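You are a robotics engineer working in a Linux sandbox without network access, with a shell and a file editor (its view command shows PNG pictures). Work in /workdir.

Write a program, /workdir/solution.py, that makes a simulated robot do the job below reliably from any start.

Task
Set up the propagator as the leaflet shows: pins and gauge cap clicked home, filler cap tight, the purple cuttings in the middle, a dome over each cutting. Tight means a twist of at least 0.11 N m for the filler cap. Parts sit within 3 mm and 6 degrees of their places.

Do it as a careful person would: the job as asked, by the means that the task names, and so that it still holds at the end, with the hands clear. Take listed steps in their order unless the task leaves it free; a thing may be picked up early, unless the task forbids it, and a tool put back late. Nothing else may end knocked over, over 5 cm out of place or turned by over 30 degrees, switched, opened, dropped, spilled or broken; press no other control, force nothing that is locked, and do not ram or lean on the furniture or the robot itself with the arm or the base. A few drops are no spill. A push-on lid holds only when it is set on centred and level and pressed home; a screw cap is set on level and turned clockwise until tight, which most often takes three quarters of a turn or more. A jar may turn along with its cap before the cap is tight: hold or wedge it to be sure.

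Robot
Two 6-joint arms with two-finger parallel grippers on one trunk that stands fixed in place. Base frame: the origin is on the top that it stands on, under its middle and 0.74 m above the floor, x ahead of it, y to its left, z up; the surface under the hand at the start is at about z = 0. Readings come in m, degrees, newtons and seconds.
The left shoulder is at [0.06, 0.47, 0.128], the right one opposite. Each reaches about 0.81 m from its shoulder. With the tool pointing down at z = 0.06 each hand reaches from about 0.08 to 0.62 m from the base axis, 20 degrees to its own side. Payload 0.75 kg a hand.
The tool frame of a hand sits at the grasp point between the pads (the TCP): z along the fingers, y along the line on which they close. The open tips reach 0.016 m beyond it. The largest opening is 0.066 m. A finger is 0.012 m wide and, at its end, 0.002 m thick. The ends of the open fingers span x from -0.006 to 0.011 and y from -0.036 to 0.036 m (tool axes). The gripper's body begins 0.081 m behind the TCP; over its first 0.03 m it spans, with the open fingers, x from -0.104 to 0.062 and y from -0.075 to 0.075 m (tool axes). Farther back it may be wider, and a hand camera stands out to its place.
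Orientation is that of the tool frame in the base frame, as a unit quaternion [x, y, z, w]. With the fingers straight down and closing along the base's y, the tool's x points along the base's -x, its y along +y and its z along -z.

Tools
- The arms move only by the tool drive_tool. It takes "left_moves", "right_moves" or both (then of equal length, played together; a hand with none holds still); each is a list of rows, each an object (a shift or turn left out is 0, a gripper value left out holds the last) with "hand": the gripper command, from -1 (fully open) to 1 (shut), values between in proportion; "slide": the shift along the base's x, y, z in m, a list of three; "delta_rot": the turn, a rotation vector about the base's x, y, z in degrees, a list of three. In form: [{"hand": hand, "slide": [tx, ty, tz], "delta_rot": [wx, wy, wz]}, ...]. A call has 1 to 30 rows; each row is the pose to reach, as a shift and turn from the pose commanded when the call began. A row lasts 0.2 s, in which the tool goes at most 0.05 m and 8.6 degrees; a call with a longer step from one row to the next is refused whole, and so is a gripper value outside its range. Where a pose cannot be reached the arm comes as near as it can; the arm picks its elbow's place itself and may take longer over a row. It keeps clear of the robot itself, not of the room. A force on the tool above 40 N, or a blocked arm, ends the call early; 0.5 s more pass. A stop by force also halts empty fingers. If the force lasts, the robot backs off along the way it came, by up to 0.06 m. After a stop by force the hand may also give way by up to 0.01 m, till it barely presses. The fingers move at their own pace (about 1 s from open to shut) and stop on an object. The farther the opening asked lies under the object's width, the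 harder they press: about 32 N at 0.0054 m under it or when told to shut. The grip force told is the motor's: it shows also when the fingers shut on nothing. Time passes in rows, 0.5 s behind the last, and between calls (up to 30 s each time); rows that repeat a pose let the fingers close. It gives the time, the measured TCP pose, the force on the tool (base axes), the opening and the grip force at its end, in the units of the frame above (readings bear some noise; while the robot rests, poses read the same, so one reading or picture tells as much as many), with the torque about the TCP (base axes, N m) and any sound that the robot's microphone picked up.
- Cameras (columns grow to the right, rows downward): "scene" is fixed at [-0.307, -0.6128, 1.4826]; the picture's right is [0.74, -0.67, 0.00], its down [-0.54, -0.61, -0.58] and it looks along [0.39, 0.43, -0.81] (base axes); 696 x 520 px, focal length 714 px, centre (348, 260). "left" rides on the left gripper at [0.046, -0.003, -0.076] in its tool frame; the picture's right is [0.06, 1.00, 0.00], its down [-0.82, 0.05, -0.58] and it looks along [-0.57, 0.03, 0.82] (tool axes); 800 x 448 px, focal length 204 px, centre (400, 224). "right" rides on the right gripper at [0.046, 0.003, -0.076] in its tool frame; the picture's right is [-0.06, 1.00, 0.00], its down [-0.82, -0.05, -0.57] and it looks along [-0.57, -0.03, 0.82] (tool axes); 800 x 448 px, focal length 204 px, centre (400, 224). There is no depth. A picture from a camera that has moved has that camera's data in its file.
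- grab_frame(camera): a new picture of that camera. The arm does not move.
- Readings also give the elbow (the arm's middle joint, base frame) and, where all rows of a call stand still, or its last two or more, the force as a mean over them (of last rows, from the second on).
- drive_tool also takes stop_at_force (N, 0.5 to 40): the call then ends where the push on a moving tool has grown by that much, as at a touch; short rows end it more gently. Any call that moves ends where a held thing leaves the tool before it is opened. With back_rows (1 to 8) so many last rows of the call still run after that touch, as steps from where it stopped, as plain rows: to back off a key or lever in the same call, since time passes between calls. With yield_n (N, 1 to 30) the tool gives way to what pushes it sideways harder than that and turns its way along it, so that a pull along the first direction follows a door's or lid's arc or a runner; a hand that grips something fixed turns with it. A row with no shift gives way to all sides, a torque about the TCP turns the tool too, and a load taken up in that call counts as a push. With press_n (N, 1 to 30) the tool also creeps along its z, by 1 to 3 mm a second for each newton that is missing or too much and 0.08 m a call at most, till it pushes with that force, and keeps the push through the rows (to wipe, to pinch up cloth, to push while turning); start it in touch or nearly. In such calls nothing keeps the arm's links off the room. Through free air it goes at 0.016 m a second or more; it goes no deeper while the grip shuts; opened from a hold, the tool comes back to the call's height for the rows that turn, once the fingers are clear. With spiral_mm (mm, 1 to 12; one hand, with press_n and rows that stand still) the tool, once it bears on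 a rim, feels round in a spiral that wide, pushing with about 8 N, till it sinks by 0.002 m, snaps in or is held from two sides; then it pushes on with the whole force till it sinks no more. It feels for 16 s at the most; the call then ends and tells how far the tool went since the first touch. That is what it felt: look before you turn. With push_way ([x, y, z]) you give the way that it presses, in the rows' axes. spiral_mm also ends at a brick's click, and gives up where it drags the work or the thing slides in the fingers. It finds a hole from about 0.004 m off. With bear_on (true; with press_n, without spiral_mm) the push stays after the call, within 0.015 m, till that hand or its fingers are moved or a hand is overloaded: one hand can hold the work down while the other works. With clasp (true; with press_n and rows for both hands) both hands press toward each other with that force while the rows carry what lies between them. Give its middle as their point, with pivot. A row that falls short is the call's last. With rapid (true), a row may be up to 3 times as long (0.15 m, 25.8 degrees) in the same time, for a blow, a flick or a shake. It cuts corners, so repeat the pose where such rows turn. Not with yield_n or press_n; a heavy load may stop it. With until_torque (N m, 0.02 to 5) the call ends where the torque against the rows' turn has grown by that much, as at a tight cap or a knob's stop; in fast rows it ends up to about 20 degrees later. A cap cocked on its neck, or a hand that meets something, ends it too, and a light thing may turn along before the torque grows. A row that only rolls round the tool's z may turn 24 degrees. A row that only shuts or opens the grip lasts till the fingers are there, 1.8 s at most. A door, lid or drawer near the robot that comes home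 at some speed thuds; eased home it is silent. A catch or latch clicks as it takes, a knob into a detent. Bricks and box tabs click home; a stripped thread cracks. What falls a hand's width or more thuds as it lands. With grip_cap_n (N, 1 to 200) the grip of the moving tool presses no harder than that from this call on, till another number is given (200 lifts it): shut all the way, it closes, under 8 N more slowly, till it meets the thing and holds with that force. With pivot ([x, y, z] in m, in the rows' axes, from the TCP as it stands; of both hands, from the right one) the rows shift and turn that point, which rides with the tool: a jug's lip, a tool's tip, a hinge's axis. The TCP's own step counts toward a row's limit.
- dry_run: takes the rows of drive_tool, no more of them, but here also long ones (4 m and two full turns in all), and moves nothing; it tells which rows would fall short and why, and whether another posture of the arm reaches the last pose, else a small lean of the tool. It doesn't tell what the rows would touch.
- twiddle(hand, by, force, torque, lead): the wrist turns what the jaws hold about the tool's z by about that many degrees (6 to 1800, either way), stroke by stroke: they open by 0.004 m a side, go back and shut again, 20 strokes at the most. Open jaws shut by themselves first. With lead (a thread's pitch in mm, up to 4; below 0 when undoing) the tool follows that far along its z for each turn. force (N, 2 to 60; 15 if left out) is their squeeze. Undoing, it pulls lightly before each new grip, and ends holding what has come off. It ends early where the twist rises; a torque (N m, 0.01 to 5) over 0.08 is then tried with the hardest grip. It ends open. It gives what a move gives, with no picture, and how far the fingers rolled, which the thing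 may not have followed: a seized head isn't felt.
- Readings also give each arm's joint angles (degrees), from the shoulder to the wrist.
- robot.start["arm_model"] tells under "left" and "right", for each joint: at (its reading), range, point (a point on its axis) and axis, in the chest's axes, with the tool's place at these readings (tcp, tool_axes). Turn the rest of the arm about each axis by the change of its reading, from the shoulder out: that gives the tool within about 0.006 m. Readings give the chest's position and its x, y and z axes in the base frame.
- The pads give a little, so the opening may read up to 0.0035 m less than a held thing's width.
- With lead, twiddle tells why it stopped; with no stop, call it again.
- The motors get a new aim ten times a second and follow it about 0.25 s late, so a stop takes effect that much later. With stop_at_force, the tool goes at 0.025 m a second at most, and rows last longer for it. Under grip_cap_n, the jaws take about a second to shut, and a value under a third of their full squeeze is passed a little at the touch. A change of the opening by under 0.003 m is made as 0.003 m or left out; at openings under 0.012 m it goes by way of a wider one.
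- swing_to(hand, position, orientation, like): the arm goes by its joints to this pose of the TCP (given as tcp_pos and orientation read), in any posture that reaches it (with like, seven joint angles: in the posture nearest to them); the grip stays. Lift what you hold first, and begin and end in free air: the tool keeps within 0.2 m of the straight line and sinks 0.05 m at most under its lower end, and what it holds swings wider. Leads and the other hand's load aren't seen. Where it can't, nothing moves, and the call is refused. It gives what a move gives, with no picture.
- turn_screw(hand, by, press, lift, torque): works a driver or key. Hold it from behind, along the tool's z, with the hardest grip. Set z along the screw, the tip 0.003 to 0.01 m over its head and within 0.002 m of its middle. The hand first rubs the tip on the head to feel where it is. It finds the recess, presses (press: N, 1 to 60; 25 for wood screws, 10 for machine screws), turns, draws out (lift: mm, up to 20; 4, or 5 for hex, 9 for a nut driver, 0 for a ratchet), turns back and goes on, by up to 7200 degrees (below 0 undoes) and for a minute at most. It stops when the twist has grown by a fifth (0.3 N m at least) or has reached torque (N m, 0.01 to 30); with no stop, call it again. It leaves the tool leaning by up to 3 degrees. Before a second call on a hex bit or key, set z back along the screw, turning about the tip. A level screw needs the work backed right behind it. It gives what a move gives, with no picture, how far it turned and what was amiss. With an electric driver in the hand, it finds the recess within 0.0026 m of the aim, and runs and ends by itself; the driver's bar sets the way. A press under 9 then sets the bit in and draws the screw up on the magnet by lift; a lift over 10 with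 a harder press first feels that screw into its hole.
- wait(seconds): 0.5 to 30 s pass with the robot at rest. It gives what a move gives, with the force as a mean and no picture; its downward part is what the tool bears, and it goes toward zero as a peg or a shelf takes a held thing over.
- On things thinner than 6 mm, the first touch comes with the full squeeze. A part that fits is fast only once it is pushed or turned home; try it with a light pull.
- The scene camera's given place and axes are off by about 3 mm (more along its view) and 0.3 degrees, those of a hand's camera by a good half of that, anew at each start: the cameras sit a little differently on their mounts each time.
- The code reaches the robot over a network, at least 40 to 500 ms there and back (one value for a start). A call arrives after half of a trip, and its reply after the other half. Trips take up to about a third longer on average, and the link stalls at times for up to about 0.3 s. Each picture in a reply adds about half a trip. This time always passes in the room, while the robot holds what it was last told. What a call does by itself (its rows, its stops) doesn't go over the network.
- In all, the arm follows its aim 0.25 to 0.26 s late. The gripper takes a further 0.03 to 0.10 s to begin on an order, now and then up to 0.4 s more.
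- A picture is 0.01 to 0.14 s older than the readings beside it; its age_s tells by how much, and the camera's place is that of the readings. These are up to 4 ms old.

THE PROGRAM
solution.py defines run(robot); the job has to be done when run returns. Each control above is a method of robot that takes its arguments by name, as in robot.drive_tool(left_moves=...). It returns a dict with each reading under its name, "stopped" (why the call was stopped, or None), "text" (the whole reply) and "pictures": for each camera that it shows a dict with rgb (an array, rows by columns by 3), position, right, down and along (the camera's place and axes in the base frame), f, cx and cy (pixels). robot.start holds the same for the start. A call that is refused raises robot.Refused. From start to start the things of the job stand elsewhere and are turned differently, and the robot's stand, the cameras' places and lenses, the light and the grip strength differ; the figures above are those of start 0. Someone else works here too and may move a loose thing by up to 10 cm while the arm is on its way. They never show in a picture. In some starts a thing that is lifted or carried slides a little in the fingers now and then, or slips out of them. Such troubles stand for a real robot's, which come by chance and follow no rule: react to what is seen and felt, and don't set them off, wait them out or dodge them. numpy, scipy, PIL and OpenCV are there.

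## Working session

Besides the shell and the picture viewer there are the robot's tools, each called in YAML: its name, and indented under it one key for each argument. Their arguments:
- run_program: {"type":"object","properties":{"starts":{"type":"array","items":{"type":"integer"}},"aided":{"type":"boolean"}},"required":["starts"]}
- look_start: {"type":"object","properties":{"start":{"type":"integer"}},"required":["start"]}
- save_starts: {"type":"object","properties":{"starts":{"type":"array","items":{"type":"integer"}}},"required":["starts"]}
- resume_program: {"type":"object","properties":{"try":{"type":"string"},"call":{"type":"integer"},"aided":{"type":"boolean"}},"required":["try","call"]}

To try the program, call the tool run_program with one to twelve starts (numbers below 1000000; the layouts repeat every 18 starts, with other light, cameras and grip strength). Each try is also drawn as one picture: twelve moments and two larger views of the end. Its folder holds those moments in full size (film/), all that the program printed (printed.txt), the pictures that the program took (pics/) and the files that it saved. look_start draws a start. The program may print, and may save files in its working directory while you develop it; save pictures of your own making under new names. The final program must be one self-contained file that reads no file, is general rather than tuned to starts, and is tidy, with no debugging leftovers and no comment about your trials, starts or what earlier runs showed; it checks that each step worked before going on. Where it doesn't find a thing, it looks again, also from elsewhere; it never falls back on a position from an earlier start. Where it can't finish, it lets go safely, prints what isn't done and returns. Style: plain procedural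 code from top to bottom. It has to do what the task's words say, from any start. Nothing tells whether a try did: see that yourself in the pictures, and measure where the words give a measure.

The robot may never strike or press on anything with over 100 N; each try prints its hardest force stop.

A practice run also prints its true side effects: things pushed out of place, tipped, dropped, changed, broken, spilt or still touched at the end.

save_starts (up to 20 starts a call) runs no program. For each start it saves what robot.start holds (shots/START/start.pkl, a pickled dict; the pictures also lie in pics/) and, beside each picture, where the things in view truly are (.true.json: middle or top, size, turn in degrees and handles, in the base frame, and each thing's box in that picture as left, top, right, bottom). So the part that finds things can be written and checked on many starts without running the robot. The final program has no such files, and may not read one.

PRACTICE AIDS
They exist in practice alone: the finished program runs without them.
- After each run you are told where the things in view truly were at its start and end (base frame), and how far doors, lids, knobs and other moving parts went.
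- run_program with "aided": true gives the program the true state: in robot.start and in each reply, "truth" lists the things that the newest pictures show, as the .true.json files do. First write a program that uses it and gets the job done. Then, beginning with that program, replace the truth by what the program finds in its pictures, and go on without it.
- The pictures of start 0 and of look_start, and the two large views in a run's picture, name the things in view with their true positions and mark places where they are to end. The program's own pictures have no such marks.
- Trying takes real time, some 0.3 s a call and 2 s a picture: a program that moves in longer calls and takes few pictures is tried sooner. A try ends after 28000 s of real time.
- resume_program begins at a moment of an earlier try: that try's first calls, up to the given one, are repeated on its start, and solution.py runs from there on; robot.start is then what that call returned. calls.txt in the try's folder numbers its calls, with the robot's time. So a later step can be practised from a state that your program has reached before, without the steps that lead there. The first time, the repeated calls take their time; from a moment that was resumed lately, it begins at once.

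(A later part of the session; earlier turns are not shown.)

```bash
cd /workdir; cat src/c_*.py src/d_*.py
```

```text
# ---------------------------------------------------------------- finding things

COUNT = {'deck': 1, 'trough': 1, 'pin': 2, 'filler cap': 1, 'tube': 1, 'float': 1, 'gauge cap': 1,
         'pot': 4, 'cutting': 4, 'dome': 4}
# The tilts of its axis at which a part can rest on the table.
TILTS = {'deck': [0], 'trough': [0], 'pin': [90], 'filler cap': [0], 'tube': [0, 86], 'float': [0, 90],
         'gauge cap': [0, 90], 'pot': [0, 68], 'cutting': [0, 90], 'dome': [0, 90]}
CELL, FARTHEST = 2 * MM, 0.6
TABLE_X, TABLE_Y = CELL * np.arange(-48, 372), CELL * np.arange(-240, 378)


def resting(kind, tilt, yaw=0.0, place=(0, 0)):
    """The pose of a part on the table with its middle over a place."""
    axes = turn(UP * yaw) @ turn([0, tilt * DEG, 0])
    size = SHAPE[kind]['size'][SHAPE[kind]['colour'] != 'hole']
    lowest = (size[:, 1:3] * np.cos(tilt * DEG) - size[:, 3:5] * np.sin(tilt * DEG)).min() if tilt else 0.0
    return pose([*(place - axes[:2, 2] * HEIGHT[kind] / 2), -lowest], axes)


def resting_doubt(kind, tilt, across):
    if tilt:
        return doubt(across, 0.3, 1.5, 2.5 * across)
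    return doubt(across, 0.3, 1.2, 1) if kind in RACKED_SHAPE else doubt(across, 0.05, 0.1, 0.5 * across)


def floor_maps(views, layers):
    """For each (colour, height): how well the views agree that this colour is at that height over the table."""
    sums = {layer: np.zeros((2, len(TABLE_X), len(TABLE_Y)), np.float32) for layer in layers}
    for view in views:
        camera = camera_pose(view)
        for colour, height in layers:
            plane = np.column_stack([[0, CELL, 0], [CELL, 0, 0], [TABLE_X[0], TABLE_Y[0], height] - camera[:3, 3]])
            lens = np.array([[view['f'], 0, view['centre'][0]], [0, view['f'], view['centre'][1]], [0, 0, 1]])
            mapping = lens @ camera[:3, :3].T @ plane
            free, like = (cv2.warpPerspective(image, mapping, (len(TABLE_Y), len(TABLE_X)),
                                              flags=cv2.INTER_LINEAR | cv2.WARP_INVERSE_MAP)
                          for image in (view['free'], np.clip(likeness(view, colour), -2, 2)))
            dx, dy, dz = TABLE_X[:, None] - camera[0, 3], TABLE_Y - camera[1, 3], height - camera[2, 3]
            ahead = dx * camera[0, 2] + dy * camera[1, 2] + dz * camera[2, 2] > 0
            weight = free * ahead / (dx ** 2 + dy ** 2 + dz ** 2) ** 1.5
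            sums[colour, height] += [like * weight, weight]
    return {layer: total / (weight + 5) for layer, (total, weight) in sums.items()}


def cross_sections(kind, tilt, level):
    """For each colour of a resting part: (colour, height) and a stencil of its widest cross-section."""
    frame, sections = resting(kind, tilt), {}
    count = int(np.hypot(HEIGHT[kind] / 2, RADIUS[kind]) / CELL) + 6
    x, y = np.mgrid[-count:count + 1, -count:count + 1] * CELL
    for body in filter(None, (SHAPE[kind], CLEAR_SHAPE.get(kind))):
        for colour in set(body['colour']) - {'hole', 'side', 'rim', 'thread', 'pink'}:
            size = body['size'][body['colour'] == colour]
            height = apply(frame, UP * size[size[:, 3:].sum(1).argmax(), 1:3].mean())[2]
            own = {key: values[np.isin(body['colour'], (colour, 'hole'))] for key, values in body.items()}
            inside = contains(own, apply(inverse(frame), np.dstack([x, y, height + 0 * x])))
            around = ndimage.binary_dilation(inside, iterations=4) & ~ndimage.binary_dilation(inside)
            sections[colour, round(height + level, 3)] = (inside / inside.sum() - around / around.sum()).astype(np.float32)
    return sections


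def sightings(views, kinds, near=None, level=0.0):
    """Where the views show the colour and footprint of a part that rests at this level: (kind, pose, doubt)."""
    stances = {(kind, tilt): cross_sections(kind, tilt, level) for kind in kinds for tilt in TILTS[kind]}
    maps, found = floor_maps(views, {layer for sections in stances.values() for layer in sections}), []
    for (kind, tilt), sections in stances.items():
        long = SHAPE[kind]['box'].any()
        yaws = np.arange(0, 180, 2.0) if long else np.arange(0, 360, 15.0) if tilt else [0.0]
        best, best_yaw = np.zeros((2, len(TABLE_X), len(TABLE_Y)), np.float32)
        for yaw in yaws:
            score = np.mean([cv2.filter2D(maps[layer], -1, ndimage.rotate(stencil, yaw, reshape=False, order=1))
                             for layer, stencil in sections.items()], 0)
            best_yaw, best = np.where(score > best, yaw, best_yaw), np.maximum(score, best)
        best *= (TABLE_X[:, None] < FARTHEST) & (TABLE_Y > -0.38)
        if near is not None:
            best *= np.hypot(TABLE_X[:, None] - near[0], TABLE_Y - near[1]) < 0.2
        peaks = np.argwhere((best == ndimage.maximum_filter(best, 13)) & (best > 0.13))
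        for i, j in sorted(peaks, key=lambda peak: -best[tuple(peak)])[:1 if long else COUNT[kind] + 4]:
            yaw = best_yaw[i, j]
            for yaw in [yaw - 180] if kind == 'trough' else [yaw, yaw - 180] if tilt or long else [0]:
                frame = resting(kind, tilt, yaw * DEG, (TABLE_X[i], TABLE_Y[j]))
                for height in [level] + [RACK_FLOOR] * (kind in RACKED_SHAPE and not tilt):
                    found.append((kind, shifted(frame, UP * height), resting_doubt(kind, tilt, 2)))
    return found


def remember():
    return world['mean'].copy(), world['cov'].copy()


def recall(memory):
    world['mean'], world['cov'] = memory[0].copy(), memory[1].copy()


def clearest_views(part, views, most):
    """The nearest views that have the part's middle in the open."""
    ranked = []
    for view in views:
        camera = camera_pose(view)
        pixel, depth = project(view, camera, middle(part)[None])
        if depth[0] > 0.02 and sample(view['free'], pixel)[0]:
            ranked.append((norm(middle(part) - camera[:3, 3]), len(ranked), view))
    return [view for _, _, view in sorted(ranked)[:most]]


def leaf_shares(part, views):
    """How much of the place of a cutting's leaves looks purple, and how much green."""
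    spots = apply(part_pose(part), np.mgrid[-4:5:4, -4:5:4, 65:91:5].reshape(3, -1).T * MM)
    votes, seen = np.zeros(2), 1.0
    for view in clearest_views(part, views, 5):
        pixels = project(view, camera_pose(view), spots)[0]
        votes += [sample(likeness(view, colour), pixels).sum() for colour in ('purple', 'lime')]
        seen += sample(view['free'], pixels).sum()
    return votes / seen


def end_share(deck, views):
    """How well the filler neck and the tube's hole fit, which alone tell the deck's ends apart."""
    found = [[0.0]]
    for view in clearest_views(deck, views, 6):
        edges = part_edges(deck, view)
        if len(edges['points']):
            offsets, clear = edge_offsets(view, edges, 1.5)
            local = apply(inverse(own_pose(deck)), edges['points'])
            found.append((clear * (abs(offsets) < 1))[np.hypot(abs(local[:, 0]) - TUBE_X * MM, local[:, 1]) < 0.012])
    return np.concatenate(found).mean()


def try_sighting(kind, frame, sigma, views):
    """How well a sighting's whole shape fits the views, and its sharpened pose. The belief stays as it was."""
    memory, shares = remember(), []
    part = new_part(kind, frame, sigma)
    for view in clearest_views(part, views, 4):
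        begin_view(view)
        shares.append(match(view, part, (2, 1.5), least=0.4))
        if len(shares) == 2 and max(share or 0 for share in shares) < 0.25:
            break
    frame, shares = own_pose(part), sorted(share for share in shares if share is not None)
    quality = np.mean(shares[-3:]) * (1 if len(shares) > 1 else 0.8) if shares else 0.0
    if kind == 'cutting':
        quality = (0.15 + 0.85 * quality) * ramp(leaf_shares(part, views).max(), 0.3, 0.55)
    if kind == 'deck':
        quality = (quality + end_share(part, views)) / 2
    recall(memory)
    return quality, frame


def overlap(part, other):
    """Whether two parts claim the same spot on the table."""
    if other['done'] or {'trough', 'deck'} & {part['kind'], other['kind']}:
        return part['kind'] == other['kind'] and norm(middle(part) - middle(other)) < 1.2 * RADIUS[part['kind']]
    return norm(middle(part) - middle(other)) < 0.7 * (RADIUS[part['kind']] + RADIUS[other['kind']]) + 8 * MM


def of_kind(kind):
    return [part for part in world['parts'] if part['kind'] == kind]


def missing_kinds():
    return [kind for kind in COUNT if len(of_kind(kind)) < COUNT[kind]]


def find_parts(views, kinds, near=None, hints=()):
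    """Add the missing parts of these kinds that the views show, the best fitting first."""
    tried = [(*try_sighting(kind, frame, sigma, views), kind, sigma)
             for kind, frame, sigma in [*sightings(views, kinds, near), *hints]]
    for quality, frame, kind, sigma in sorted(tried, key=lambda entry: -entry[0]):
        if quality > 0.42 and kind in missing_kinds():
            part = new_part(kind, frame, 0.75 * sigma)
            if not any(overlap(part, other) for other in world['parts']):
                part.update(quality=quality, purple=kind == 'cutting' and np.argmax(leaf_shares(part, views)) == 0)
                world['parts'].append(part)


def calibrate_on_deck(views):
    """Bring the cameras' first large errors down by the deck alone, always taking the best view next."""
    seeds = []
    for view in [view for view in views if view['hand'] == 'left'][:4]:
        for kind, frame, _ in sightings([view], ['deck']):
            memory = remember()
            part = new_part(kind, frame, doubt(15, 0.05, 0.1, 3))
            share = match(view, part, (5, 3, 2, 1.5)) or 0
            seeds.append((share * np.sqrt(len(part_edges(part, view)['pixels'])), len(seeds), frame))
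            recall(memory)
    if not seeds:
        return False
    deck = new_part('deck', max(seeds)[2], doubt(15, 0.05, 0.1, 3))
    for hand in HANDS:
        waiting = [view for view in views if view['hand'] == hand]
        while waiting:
            gains = []
            for view in waiting:
                memory = remember()
                share = match(view, deck, (5, 3, 2, 1.5)) or 0
                gains.append((share > 0.5) * share ** 3 * np.sqrt(len(part_edges(deck, view)['pixels'])))
                recall(memory)
            if max(gains) == 0:
                break
            view = waiting.pop(int(np.argmax(gains)))
            begin_view(view)
            match(view, deck, (5, 3, 2, 1.5), least=0.5)
    return True


def refine(view, parts, reach=0.4):
    """Match the nearer of these parts in a view."""
    begin_view(view)
    eye = camera_pose(view)[:3, 3]
    for part in sorted(parts, key=lambda part: norm(middle(part) - eye) - RADIUS[part['kind']]):
        if norm(middle(part) - eye) < reach:
            match(view, part, (2, 1.5), least=0.55)


# ---------------------------------------------------------------- the room left by other things

VOXEL = 3 * CELL
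LEAFLET_SLOPE, LEAFLET_HEIGHT = np.tan(60 * DEG), 0.29


def carved_heights(views):
    """The heights of whatever else stands on the table: space that no view shows to be empty."""
    centres = np.stack(np.meshgrid(TABLE_X[1::3], TABLE_Y[1::3], np.arange(VOXEL / 2, 0.14, VOXEL), indexing='ij'), -1)
    bare = np.argwhere(floor_maps(views, [('table', 0.0)])['table', 0.0] > 0.7)
    rim = cv2.convexHull(bare.astype(np.int32))[:, 0] * CELL + [TABLE_X[0], TABLE_Y[0]]
    rim = np.vstack([segment([*a, 0], [*b, 0], 0.01)[:, :3] for a, b in zip(rim, np.roll(rim, 1, 0))])
    empty, filled = np.zeros((2,) + centres.shape[:3], np.float32)
    for view in views:
        camera = camera_pose(view)
        telling = np.zeros_like(view['free'])
        for value, points in [(1, rim)] + [(0, apply(part_pose(part), hull_points(part['kind'], 3 * MM)))
                                           for part in world['parts']]:
            pixels, depth = project(view, camera, points)
            if (depth > 0.01).sum() > 2:
                cv2.fillConvexPoly(telling, cv2.convexHull(pixels[depth > 0.01].astype(np.int32)), value)
        table = cv2.erode(likeness(view, 'table'), np.ones((2, 2)))
        pixels, depth = project(view, camera, centres)
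        pixels = pixels.reshape(len(pixels), -1, 2)
        weight = (depth > 0.01) / np.maximum(norm(centres - camera[:3, 3], axis=3) / 0.3, 1) ** 3
        empty += weight * sample(table, pixels).reshape(weight.shape)
        filled += weight * sample((1 - table) * telling * view['free'], pixels).reshape(weight.shape)
    solid = (filled > 1.0) & (empty < 0.25)
    solid = np.logical_and.accumulate(ndimage.binary_closing(np.pad(solid, 2, 'edge'))[2:-2, 2:-2, 2:-2], 2)
    return np.kron(ndimage.binary_opening(solid, np.ones((2, 2, 1))).sum(2) * VOXEL, np.ones((3, 3)))


def printed_points(views):
    """Places of marks that two views both show."""
    seen, points = [], [np.zeros((0, 3))]
    for view in views:
        grey = np.clip((view['rgb'] / view['white']).mean(2) * 200, 0, 255).astype(np.uint8)
        keys, marks = cv2.SIFT_create(1500, contrastThreshold=0.02).detectAndCompute(grey, view['free'])
        if not keys:
            continue
        camera, spots = camera_pose(view), (np.array([key.pt for key in keys]) - view['centre']) / view['f']
        eye, rays = camera[:3, 3], unit(np.column_stack([spots, np.ones(len(spots))])) @ camera[:3, :3].T
        for other_eye, other_rays, other_marks in seen:
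            if 0.05 < norm(other_eye - eye) < 0.35:
                pairs = cv2.BFMatcher(crossCheck=True).match(marks, other_marks)
                pairs = np.array([(p.queryIdx, p.trainIdx) for p in pairs if p.distance < 250], int).reshape(-1, 2)
                first, second = rays[pairs[:, 0]], other_rays[pairs[:, 1]]
                normal = np.cross(first, second)
                sine = np.maximum(norm(normal, axis=1), 1e-6)
                reach = (np.cross(other_eye - eye, second) * normal).sum(1) / sine ** 2
                meet = (abs(normal @ (other_eye - eye)) < 1.5 * MM * sine) & (reach > 0.1) & (sine > 0.17)
                points.append(eye + first[meet] * reach[meet, None])
        seen.append((eye, rays, marks))
    return np.vstack(points)


def leaflet_heights(views):
    """The leaflets are as white as the table, so they are found by their print: many marks in one leaning plane."""
    points = printed_points(views)
    points = points[(points[:, 0] > 0.45) & (points[:, 2] > 0.02) & (points[:, 2] < LEAFLET_HEIGHT)]
    for part in world['parts']:
        points = points[norm(points[:, :2] - middle(part)[:2], axis=1) > 0.035]
    feet, sides = points[:, 0] - points[:, 2] / LEAFLET_SLOPE, points[:, 1]
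    heights = np.zeros((len(TABLE_X), len(TABLE_Y)))
    for foot, side in zip(feet, sides):
        beside = abs(sides - side) < 0.04
        if (beside & (abs(feet - foot) < 2.5 * MM)).sum() > max(6, 0.25 * beside.sum()):
            strip = abs(TABLE_Y - side) < 0.035
            slope = np.clip((TABLE_X[:, None] - foot) * LEAFLET_SLOPE, 0, LEAFLET_HEIGHT)
            heights[:, strip] = np.maximum(heights[:, strip], slope)
    return heights


def solid_points(solid, margin=0.0):
    """Points around one solid of a part, in the part's frame."""
    colour, (is_box, x, z0, z1, a, b) = solid[0], np.array(solid[1]) * MM
    points = []
    for z in np.linspace(z0 - margin, z1 + margin, int((z1 - z0) / 0.02) + 2):
        if is_box:
            points += [[along, side * (b + margin), z] for along in np.linspace(-a - margin, a + margin, 19)
                       for side in (-1, 0, 1)]
        else:
            radius = np.interp(z, (z0, z1), (a, b)) + margin + (colour == 'leaf') * 4 * MM
            points += list(circle(x, z, radius, 0.01)[:, :3])
    return np.array(points)


def hull_points(kind, margin=0.0):
    return np.vstack([solid_points(solid, margin) for solid in SOLIDS[kind] + CLEAR_SOLIDS.get(kind, [])
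                      if solid[0] != 'hole'])


def understand(views):
    """From the first round of pictures: the cameras' errors, the parts and the room."""
    for view in views:
        match(view, None, (10, 5, 2, 1.5) if view is views[0] or view['hand'] != last else (2, 1.5), least=0.6)
        last = view['hand']
    for view in views:
        mask_fingers(view)
    if not calibrate_on_deck(views):
        return
    for _ in range(2):
        find_parts(views, missing_kinds())
        for view in views:
            refine(view, world['parts'])
    world['room'] = np.maximum(carved_heights(views), leaflet_heights(views))


# ---------------------------------------------------------------- moving

REACH = 0.59
# A tool that stays this far above its goal has met something.
BLOCKED = 6 * MM
COMPLIANCE = np.array([0, 0.2, 0.11, 0.7, 0.7, 0]) * DEG


class Setback(Exception):
    """A step did not work out."""


# A picture that shows nothing usable can also make the sums fail.
MISHAPS = (Setback, ValueError, IndexError, cv2.error)


def require(condition, trouble):
    if not condition:
        raise Setback(trouble)


def call(name, **arguments):
    try:
        reply = getattr(world['robot'], name)(**arguments)
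    except world['robot'].Refused as refusal:
        raise Setback(f'{name} was refused ({refusal})')
    if 'left_tcp_pos' in reply:
        world['reply'] = reply
    world['snapped'] |= any(sound in str(reply.get('heard')) for sound in ('snap', 'click'))
    return reply


def look(hand):
    reply = call('wait', seconds=0.5)
    view = make_view(hand, call('grab_frame', camera=hand)['pictures'][hand], reply)
    begin_view(view)
    return view


def grip(hand, width, force=200):
    """Open or shut the fingers, and return their opening."""
    rows = [{'hand': float(np.clip(1 - 2 * width / MAX_OPENING, -1, 1))}] * 3
    if call('drive_tool', grip_cap_n=force, **{hand + '_moves': rows})['stopped']:
        regain_aim(hand)
    return world['reply'][hand + '_width']


def softness(hand, joints):
    """How far the soft joints sag from their aim, and how far friction holds them back to either side of that."""
    load = chain(hand, joints)[3]
    return (np.array([0, 0.16 + 0.172 * load[1], 0.1 * load[2], 0.7 * load[3], 0.7 * load[4], 0]) * DEG,
            np.array([0.12, 0.4 + 0.109 * abs(load[1]), 0.3, 0.14, 0.22, 0.15]) * DEG)


def joints_at(hand, tool):
    """The joint readings at which the tool truly has this pose, or None."""
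    joints = joints_for(hand, nudged(tool, -arm_values(hand, SLOP)))
    return None if joints is None else joints - joint_error(hand, joints)


def regain_aim(hand):
    """After a stop, or a call that moves by itself: make the arm's present pose its known aim."""
    joints = read_joints(hand, world['reply'])
    aim = chain(hand, joints - softness(hand, joints)[0])[0]
    world['arms'][hand] = {'aim': aim, 'bias': np.zeros(6), 'sure': True}
    try:
        call('swing_to', hand=hand, position=aim[:3, 3].tolist(),
             orientation=Rotation.from_matrix(aim[:3, :3]).as_quat().tolist())
    except Setback:
        world['arms'][hand]['sure'] = False


def rows_for(hand, aims):
    rows, last = [], np.zeros(3)
    for aim in aims:
        slide, rotation = np.split(twist_to(world['arms'][hand]['aim'], aim), 2)
        last = min(rotation, rotation - 2 * np.pi * unit(rotation), key=lambda vector: norm(vector - last))
        rows.append({'slide': slide.tolist(), 'delta_rot': (last / DEG).tolist()})
    return {hand + '_moves': rows}


def drive(hand, aims):
    for first in range(0, len(aims), 30):
        reply = call('drive_tool', **rows_for(hand, aims[first:first + 30]))
        world['arms'][hand]['aim'] = aims[first:first + 30][-1]
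        if reply['stopped'] or 'out of reach' in reply['text']:
            regain_aim(hand)
            raise Setback(f'the {hand} arm did not get through')


def roll(hand, angle):
    """Turn the tool clockwise about its own axis, and return the torque that stands against it."""
    aim = world['arms'][hand]['aim']
    drive(hand, [aim @ pose(axes=turn(UP * share * angle)) for share in (0.3, 0.7, 1, 1, 1)])
    return world['reply'][hand + '_torque'][2]


def paced(hand, leg, step):
    """One set of joint angles for each row along a leg, slowing down at its end."""
    tools = [chain(hand, joints)[0] for joints in leg]
    moves = np.array([twist_to(a, b) for a, b in zip(tools, tools[1:])])
    rows = np.cumsum(np.r_[0, np.maximum(norm(moves[:, :3], axis=1) / step, norm(moves[:, 3:], axis=1) / 0.12) + 1e-6])
    count = int(rows[-1]) + 1
    times = np.r_[np.arange(1, count), count - 0.45, count - 0.12, count] if count > 1 else np.ones(1)
    return np.column_stack([np.interp(times / count * rows[-1], rows, angles) for angles in np.transpose(leg)])


def follow(hand, legs, step=0.03, free=True):
    """Drive along legs of joint readings, aiming beyond them by the joints' sag and friction."""
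    arm, last, way = world['arms'][hand], read_joints(hand, world['reply']), np.zeros(6)
    aims = [arm['aim']]
    for joints in np.vstack([paced(hand, leg, step) for leg in legs if len(leg) > 1]):
        way, last = np.clip(way + (joints - last) / (0.1 * DEG), -1, 1), joints
        sag, friction = softness(hand, joints)
        start = aims[-1]
        move = twist_to(start, chain(hand, joints - sag + friction * way - arm['bias'])[0])
        count = int(max(norm(move[:3]) / 0.045, norm(move[3:]) / 0.14)) + 1
        aims += [nudged(start, move * (k + 1) / count) for k in range(count)]
    drive(hand, aims[1:] + aims[-1:])
    if free and tool_pose(hand)[2, 3] - true_tool(hand, last)[2, 3] < BLOCKED:
        arm['bias'] += 0.4 * np.clip(read_joints(hand, world['reply']) - last, -0.01, 0.01)


def within_reach(hand, tool):
    """The pose, drawn level towards the shoulder as far as the arm needs."""
    wrist = tool[:3, 3] - HAND_LENGTH * tool[:3, 2] - SHOULDER[hand]
    span = np.sqrt(max(REACH ** 2 - wrist[2] ** 2, 0))
    return shifted(tool, wrist * [1, 1, 0] * min(0, span / norm(wrist[:2]) - 1))


def straight(hand, start, end):
    """A leg of joint readings that takes the tool along a straight line."""
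    move = twist_to(start, end)
    shares = np.linspace(0, 1, int(norm(move[:3]) / 0.01 + norm(move[3:]) / 0.1) + 2)
    leg = [joints_at(hand, within_reach(hand, nudged(start, move * share))) for share in shares]
    require(all(joints is not None for joints in leg), f'the {hand} arm cannot reach its way')
    return np.clip(np.unwrap(leg, axis=0), *JOINT_RANGE)


def move(hand, tool, step=0.015, free=True):
    """Go straight to a pose, and return what is left of the way."""
    follow(hand, [straight(hand, tool_pose(hand), tool)], step, free)
    return tool[:3, 3] - tool_pose(hand)[:3, 3]


def settle(hand, tool, within, heights=(0, 0, 0), upright=0.5):
    """Go to a pose by way of these heights over it (mm), until the tool is close enough; height counts by a share."""
    for height in heights:
        left = move(hand, shifted(tool, UP * height * MM))
        if norm(left * [1, 1, upright]) < within and height < 3 or left[2] < -BLOCKED:
            break


def descend(hand, tool):
    """Go down to a pose slowly and in short stages. Where something is in the way, ease off and return False."""
    start = tool_pose(hand)
    way = twist_to(start, tool)
    for share in np.linspace(0, 1, int(norm(way[:3]) / 0.015) + 2)[1:]:
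        if move(hand, nudged(start, way * share), 0.006, free=False)[2] < -BLOCKED:
            move(hand, tool_pose(hand), free=False)
            return False
    return True


def push(hand, tool, force):
    """Aim so far beyond a pose that the soft joints push straight down there with about this force."""
    joints = joints_at(hand, tool)
    read, points, lines, _ = chain(hand, joints)
    give = COMPLIANCE * jacobian(points, lines, read[:3, 3])[2] * force
    follow(hand, [np.array([read_joints(hand, world['reply']), joints - give])], 0.06, free=False)


def rise(hand, by, step=0.015):
    move(hand, shifted(tool_pose(hand), UP * by), step)
```

```bash
cd /workdir; cat src/e_*.py
```

```text
# ---------------------------------------------------------------- planning grasps and ways

PINCH = np.array([3.5, 0, 10]) * MM
TIP = 15.6 * MM
SPARE_OPENING = 14 * MM
# For each kind: the height of the grip on it and its width there (mm), and the squeeze (N).
HOLD = {'deck': (12.5, 19.5, 200), 'pin': (29.5, 16.4, 200), 'filler cap': (13, 31.1, 200), 'tube': (60, 22.5, 20),
        'float': (79, 8.4, 20), 'gauge cap': (42, 21.4, 20), 'pot': (38, 38.6, 15), 'cutting': (44.5, 29.5, 5),
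        'dome': (89, 13.5, 15)}
# How far above its final place each kind is lined up before it goes in, once or twice (mm).
GAPS = {'deck': [12], 'pin': [26], 'filler cap': [15], 'tube': [56], 'float': [74], 'gauge cap': [30, 12], 'pot': [30],
        'cutting': [42], 'dome': [78, 16]}
COLLARED = ('pot', 'cutting', 'dome')
# The cost of a grasp in which the camera looks along the part, and so measures it poorly.
POOR_VIEW = {'pin': 3, 'tube': 3, 'float': 4, 'gauge cap': 3, 'cutting': 0.5}
LEANS = [0] + [side * lean for lean in (15, 30, 42, 50, 70, 90, 110, 130) for side in (1, -1)]
MARGINS = np.array([0, 2, 4, 7, 10, 15, 20]) * MM
# The gripper behind the fingers, as boxes in the tool's axes: x from and to, half width, z from and to (mm).
GRIPPER_BOXES = [(-22, 24, 76, -105, -78), (-35, 35, 32, -235, -88), (20, 63, 12, -93, -71), (-105, -30, 27, -142, -97)]
# Whatever travels keeps above the tallest loose thing, which may have been moved.
TRANSIT = 0.112
PARKING = {'left': pose([0.3, 0.58, 0.26], tool_axes(0)), 'right': pose([0.3, -0.47, 0.26], tool_axes(0))}


def gripper_points(opening):
    points = []
    for z in np.r_[15.6:-24:-4, -24:-82:-8]:
        low, high, inner, outer = (np.interp(-z, (-15.6, 39, 54, 82), values) for values in (
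            (-1, -22, -27, -15), (8, 21, 28.5, 22), (0, 6, 7.6, 8), (2, 19.7, 23.5, 24)))
        points += [[x, side * (y + opening / MM / 2), z] for x in np.linspace(low, high, 4) for y in (inner, outer)
                   for side in (-1, 1)]
    for x0, x1, half, z0, z1 in GRIPPER_BOXES:
        counts = np.array([x1 - x0, 2 * half, z1 - z0]) // 14 + 2
        grid = np.indices(counts).reshape(3, -1).T / (counts - 1)
        points += list([x0, -half, z0] + grid[(grid % 1 == 0).any(1)] * [x1 - x0, 2 * half, z1 - z0])
    return np.array(points) * MM


def cells(points):
    return (np.clip(np.round((points[..., 0] - TABLE_X[0]) / CELL).astype(int), 0, len(TABLE_X) - 1),
            np.clip(np.round((points[..., 1] - TABLE_Y[0]) / CELL).astype(int), 0, len(TABLE_Y) - 1))


def height_maps(without=None):
    """The heights of everything on the table, widened by each of the margins."""
    heights = world['room'].astype(np.float32)
    for part in world['parts']:
        if part is without or part['hand']:
            continue
        own, frame = np.zeros_like(heights), part_pose(part)
        for solid in SOLIDS[part['kind']] + CLEAR_SOLIDS.get(part['kind'], []):
            points = apply(frame, solid_points(solid))
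            outline = cv2.convexHull(np.column_stack(cells(points)[::-1]).astype(np.int32))
            if solid[0] != 'hole':
                own = np.maximum(own, cv2.fillConvexPoly(np.zeros_like(own), outline, float(points[:, 2].max())))
            elif part['kind'] == 'trough':
                cv2.fillConvexPoly(own, outline, float(points[:, 2].min()))
        heights = np.maximum(heights, own)
    discs = [np.hypot(*np.ogrid[-n:n + 1, -n:n + 1]) <= n + 0.3 for n in np.round(MARGINS / CELL).astype(int)]
    return np.array([cv2.dilate(heights, disc.astype(np.uint8)) for disc in discs])


def clearance(maps, points, slack=1.0):
    """The widest margin that these points keep; below zero, how deep they would be in something."""
    rows, columns = cells(points)
    depth = (maps[:, rows, columns] + MARGINS[:, None] * slack - points[:, 2]).max(1)
    return MARGINS[depth <= 0].max() if depth[0] <= 0 else -depth[0]


def comfortable(joints):
    return (joints is not None and (abs(joints - JOINT_RANGE.mean(0)) < np.ptp(JOINT_RANGE, axis=0) / 2 - 5 * DEG).all()
            and joints[2] > 39 * DEG and abs(joints[3]) < 100 * DEG and joints[4] > 15 * DEG)


def route(hand, goal):
    """Legs of joint readings to a pose: straight up, across at the lowest clear height, and straight down."""
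    start, maps = tool_pose(hand), height_maps()
    held = [part for part in world['parts'] if part['hand'] == hand]
    points = np.vstack([gripper_points(world['reply'][hand + '_width'])]
                       + [apply(own_pose(part), hull_points(part['kind'])) for part in held])
    near = norm(twist_to(start, goal) * [1, 1, 0, 0.1, 0.1, 0.1]) < 0.02
    best = -np.inf, None
    hang = max(tool[2, 3] - apply(tool, points)[:, 2].min() for tool in (start, goal))
    for height in np.arange(0.02 if near else TRANSIT + hang, 0.32, 0.015):
        up, down = (straight(hand, tool, shifted(tool, UP * max(height - tool[2, 3], 0))) for tool in (start, goal))
        across = np.linspace(up[-1], down[-1], int(abs(up[-1] - down[-1]).max() / 0.04) + 2)
        room = min(clearance(maps, apply(true_tool(hand, joints), points)) for joints in across)
        if room > best[0]:
            best = room, [leg for leg in (up, across, down[::-1]) if abs(leg[0] - leg[-1]).max() > 1e-4]
        if room >= (4 * MM if near else 15 * MM):
            break
    return best[1]


def can_go(hand, goal):
    """Whether the arm would get to a pose, and a little to each side of it, without meeting the robot's own body."""
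    tools = [chain(hand, leg[row])[0] for leg in route(hand, goal) for row in np.linspace(0, len(leg) - 1, 8).astype(int)]
    tools += [shifted(tools[-1], 6 * MM * turn(UP * yaw * DEG)[:, 0]) for yaw in (0, 90, 180, 270) if tools]
    try:
        return not tools or 'short' not in call('dry_run', **rows_for(hand, tools))['text']
    except Setback:
        return False


def travel(hand, goal):
    legs = route(hand, goal)
    if legs:
        follow(hand, legs)
    if not world['arms'][hand]['sure']:
        regain_aim(hand)
        move(hand, goal)
    require(tool_pose(hand)[2, 3] < goal[2, 3] + 2 * BLOCKED, f'something is in the way of the {hand} hand')


def make_way_for(hand):
    other = HANDS[hand == 'left']
    if norm(tool_pose(other)[:3, 3] - PARKING[other][:3, 3]) > 0.05:
        travel(other, PARKING[other])


def squared(part):
    """The part's pose, turned about its axis so that its y is level when it lies and its x is ahead when it stands."""
    frame = part_pose(part)
    if part['kind'] == 'deck':
        return frame
    axis = frame[:3, 2]
    side = unit(np.cross(axis, [1, 0, 0]) if axis[2] > 0.85 else np.cross(UP, axis))
    return pose(frame[:3, 3], np.column_stack([np.cross(side, axis), side, axis]))


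def grasp(kind, yaw, lean):
    """The tool's pose in the frame of the part that it holds. On a short collar, a leaning hand grips higher and
    nearer to the low corner of its fingertips."""
    slant = np.sin(lean * DEG) * (kind in COLLARED)
    pinch = PINCH * [0.3 if kind == 'filler cap' else 1, 1, 1] + [3 * MM * slant, 0, 0]
    return pose(UP * (HOLD[kind][0] * MM + 3 * MM * min(abs(slant), 0.5)), tool_axes(yaw, lean)) @ pose(-pinch)


def off_the_table(kind, tool):
    """The tool's pose, raised as far as the open fingertips need."""
    half = (HOLD[kind][1] * MM + SPARE_OPENING) / 2
    corners = [[x * MM, y, TIP] for x in (-1, 8) for y in (-half, half)]
    return shifted(tool, UP * max(0.8 * MM - apply(tool, corners)[:, 2].min(), 0))


def ways_to_hold(kind, frame, maps, lift, screwing=False):
    """For each (hand, lean): the grasps on a part at this pose with their costs, the cheapest first.
    Grasps like those that were tried in vain cost more, and so do those that hide a dome's pot from the camera."""
    points = gripper_points(HOLD[kind][1] * MM + SPARE_OPENING)
    slack = ramp(points[:, 2], 0.0, -0.05)
    yaws = (90, -90) if kind == 'deck' else range(-180, 180, 15) if frame[2, 2] > 0.85 else (0, 180, 15, -15, 165, -165)
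    ways = {}
    for lean in (0,) if kind == 'deck' or screwing else LEANS:
        for yaw in (45, -135) if screwing else yaws:
            ideal = frame @ grasp(kind, yaw, lean)
            if ideal[2, 2] > -0.6 or kind in COLLARED and abs(lean) > 90:
                continue
            tool = off_the_table(kind, ideal)
            room = clearance(maps, apply(tool, points), slack)
            cost = np.interp(room / MM, (-30, -0.1, 0, 2, 4, 7, 10, 15), (60, 20, 12, 6, 3, 1.2, 0.5, 0))
            cost += (np.arccos(-tool[2, 2]) / (40 * DEG)) ** 2 + 5 * abs(tool[2, 1]) + 4 * ramp(norm(tool - ideal), 0.003, 0.006)
            cost += POOR_VIEW.get(kind, 0) * np.interp(lean, (-90, -50, -15, 0, 15, 30), (0, 1, 1, 0.4, 0.2, 0))
            cost += 5 * (kind == 'dome' and frame[2, 3] > 0.05) * ramp(abs(lean), 30, 42)
            cost += 1.5 * sum(norm(twist_to(tool, tried) * [10, 10, 10, 1, 1, 1]) < 0.5 for tried in world['tried'])
            for hand in HANDS:
                low, high = (joints_for(hand, shifted(tool, UP * height)) for height in (0, lift))
                if comfortable(low) and comfortable(high) and not (screwing and low[5] > 70 * DEG):
                    strain = ramp(low[4], 40 * DEG, 15 * DEG) + 2 * ramp(high[2], 55 * DEG, 39 * DEG) + 0.1 * abs(low[5])
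                    style = hand, yaw if kind == 'deck' else lean
                    ways.setdefault(style, []).append((cost + strain, yaw, lean))
    return {style: sorted(found) for style, found in ways.items()}


def cheapest(takes, puts):
    return min([(takes[style][0][0] + puts[style][0][0], style) for style in takes if takes[style] and puts.get(style)],
               default=(np.inf, None))


def resting_places(part, maps):
    """Poses on free spots of the table, where a part can wait for another grasp."""
    kind = part['kind']
    tilt = 0 if part_pose(part)[2, 2] > 0.85 else TILTS[kind][-1]
    stances = [(tilt, yaw * DEG) for yaw in range(0, 360, 30) if tilt] + [(0, 0.0)] * (kind == 'dome' or not tilt)
    free = ndimage.distance_transform_edt(maps[0] < 1 * MM) * CELL
    reach = np.hypot(TABLE_X[:, None] - SHOULDER['left'][0], abs(TABLE_Y) + SHOULDER['left'][1])
    merit = np.minimum(free, 0.07) - 0.25 * np.maximum(reach - 0.56, 0)
    merit[free < (HEIGHT[kind] / 2 if tilt else RADIUS[kind]) + 10 * MM] = -1
    for foot, keep_off in ((np.zeros(2), 0.15), (SHOULDER['left'], 0.2), (SHOULDER['right'], 0.2)):
        merit[np.hypot(TABLE_X[:, None] - foot[0], TABLE_Y - foot[1]) < keep_off] = -1
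    merit[(TABLE_X < 0.09) | (TABLE_X > 0.48)] = merit[:, (TABLE_Y < -0.2) | (TABLE_Y > 0.55)] = -1
    places = []
    for _ in range(6):
        i, j = np.unravel_index(merit.argmax(), merit.shape)
        if merit[i, j] > -1:
            places += [resting(kind, *stance, (TABLE_X[i], TABLE_Y[j])) for stance in stances]
        merit[np.hypot(TABLE_X[:, None] - TABLE_X[i], TABLE_Y - TABLE_Y[j]) < 0.05] = -1
    return places


def plan_transfer(part, goal):
    """How to move a part: (hand, grasp, the tool's pose for setting it down, a resting place or None for the goal)."""
    kind, frame, maps = part['kind'], squared(part), height_maps(part)
    takes = ways_to_hold(kind, frame, maps, 0.07 if kind == 'cutting' else 0.04)
    puts = ways_to_hold(kind, goal, maps, (GAPS[kind][0] + 5) * MM, kind == 'filler cap')
    targets = [(0.0, None, puts)]
    stable = kind != 'deck' and (kind != 'float' or frame[2, 2] < 0.85)
    for _ in range(150):
        if stable and len(targets) == 1 and cheapest(takes, puts)[0] > 4:
            for place in resting_places(part, maps):
                ways = ways_to_hold(kind, place, maps, 0.04)
                targets.append((3 + cheapest(ways, puts)[0], place, ways))
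        extra, place, ways = min(targets, key=lambda target: target[0] + cheapest(takes, target[2])[0])
        cost, style = cheapest(takes, ways)
        if not extra + cost < 50:
            break
        hand = style[0]
        make_way_for(hand)
        take = grasp(kind, *takes[style][0][1:])
        put = (goal if place is None else place) @ grasp(kind, *ways[style][0][1:])
        if not can_go(hand, off_the_table(kind, frame @ take)):
            takes[style].pop(0)
        elif not can_go(hand, off_the_table(kind, put)):
            ways[style].pop(0)
        else:
            world['tried'] += [frame @ take, put]
            return hand, take, put, place
    raise Setback(f'there is no clear grasp on the {kind}')
```

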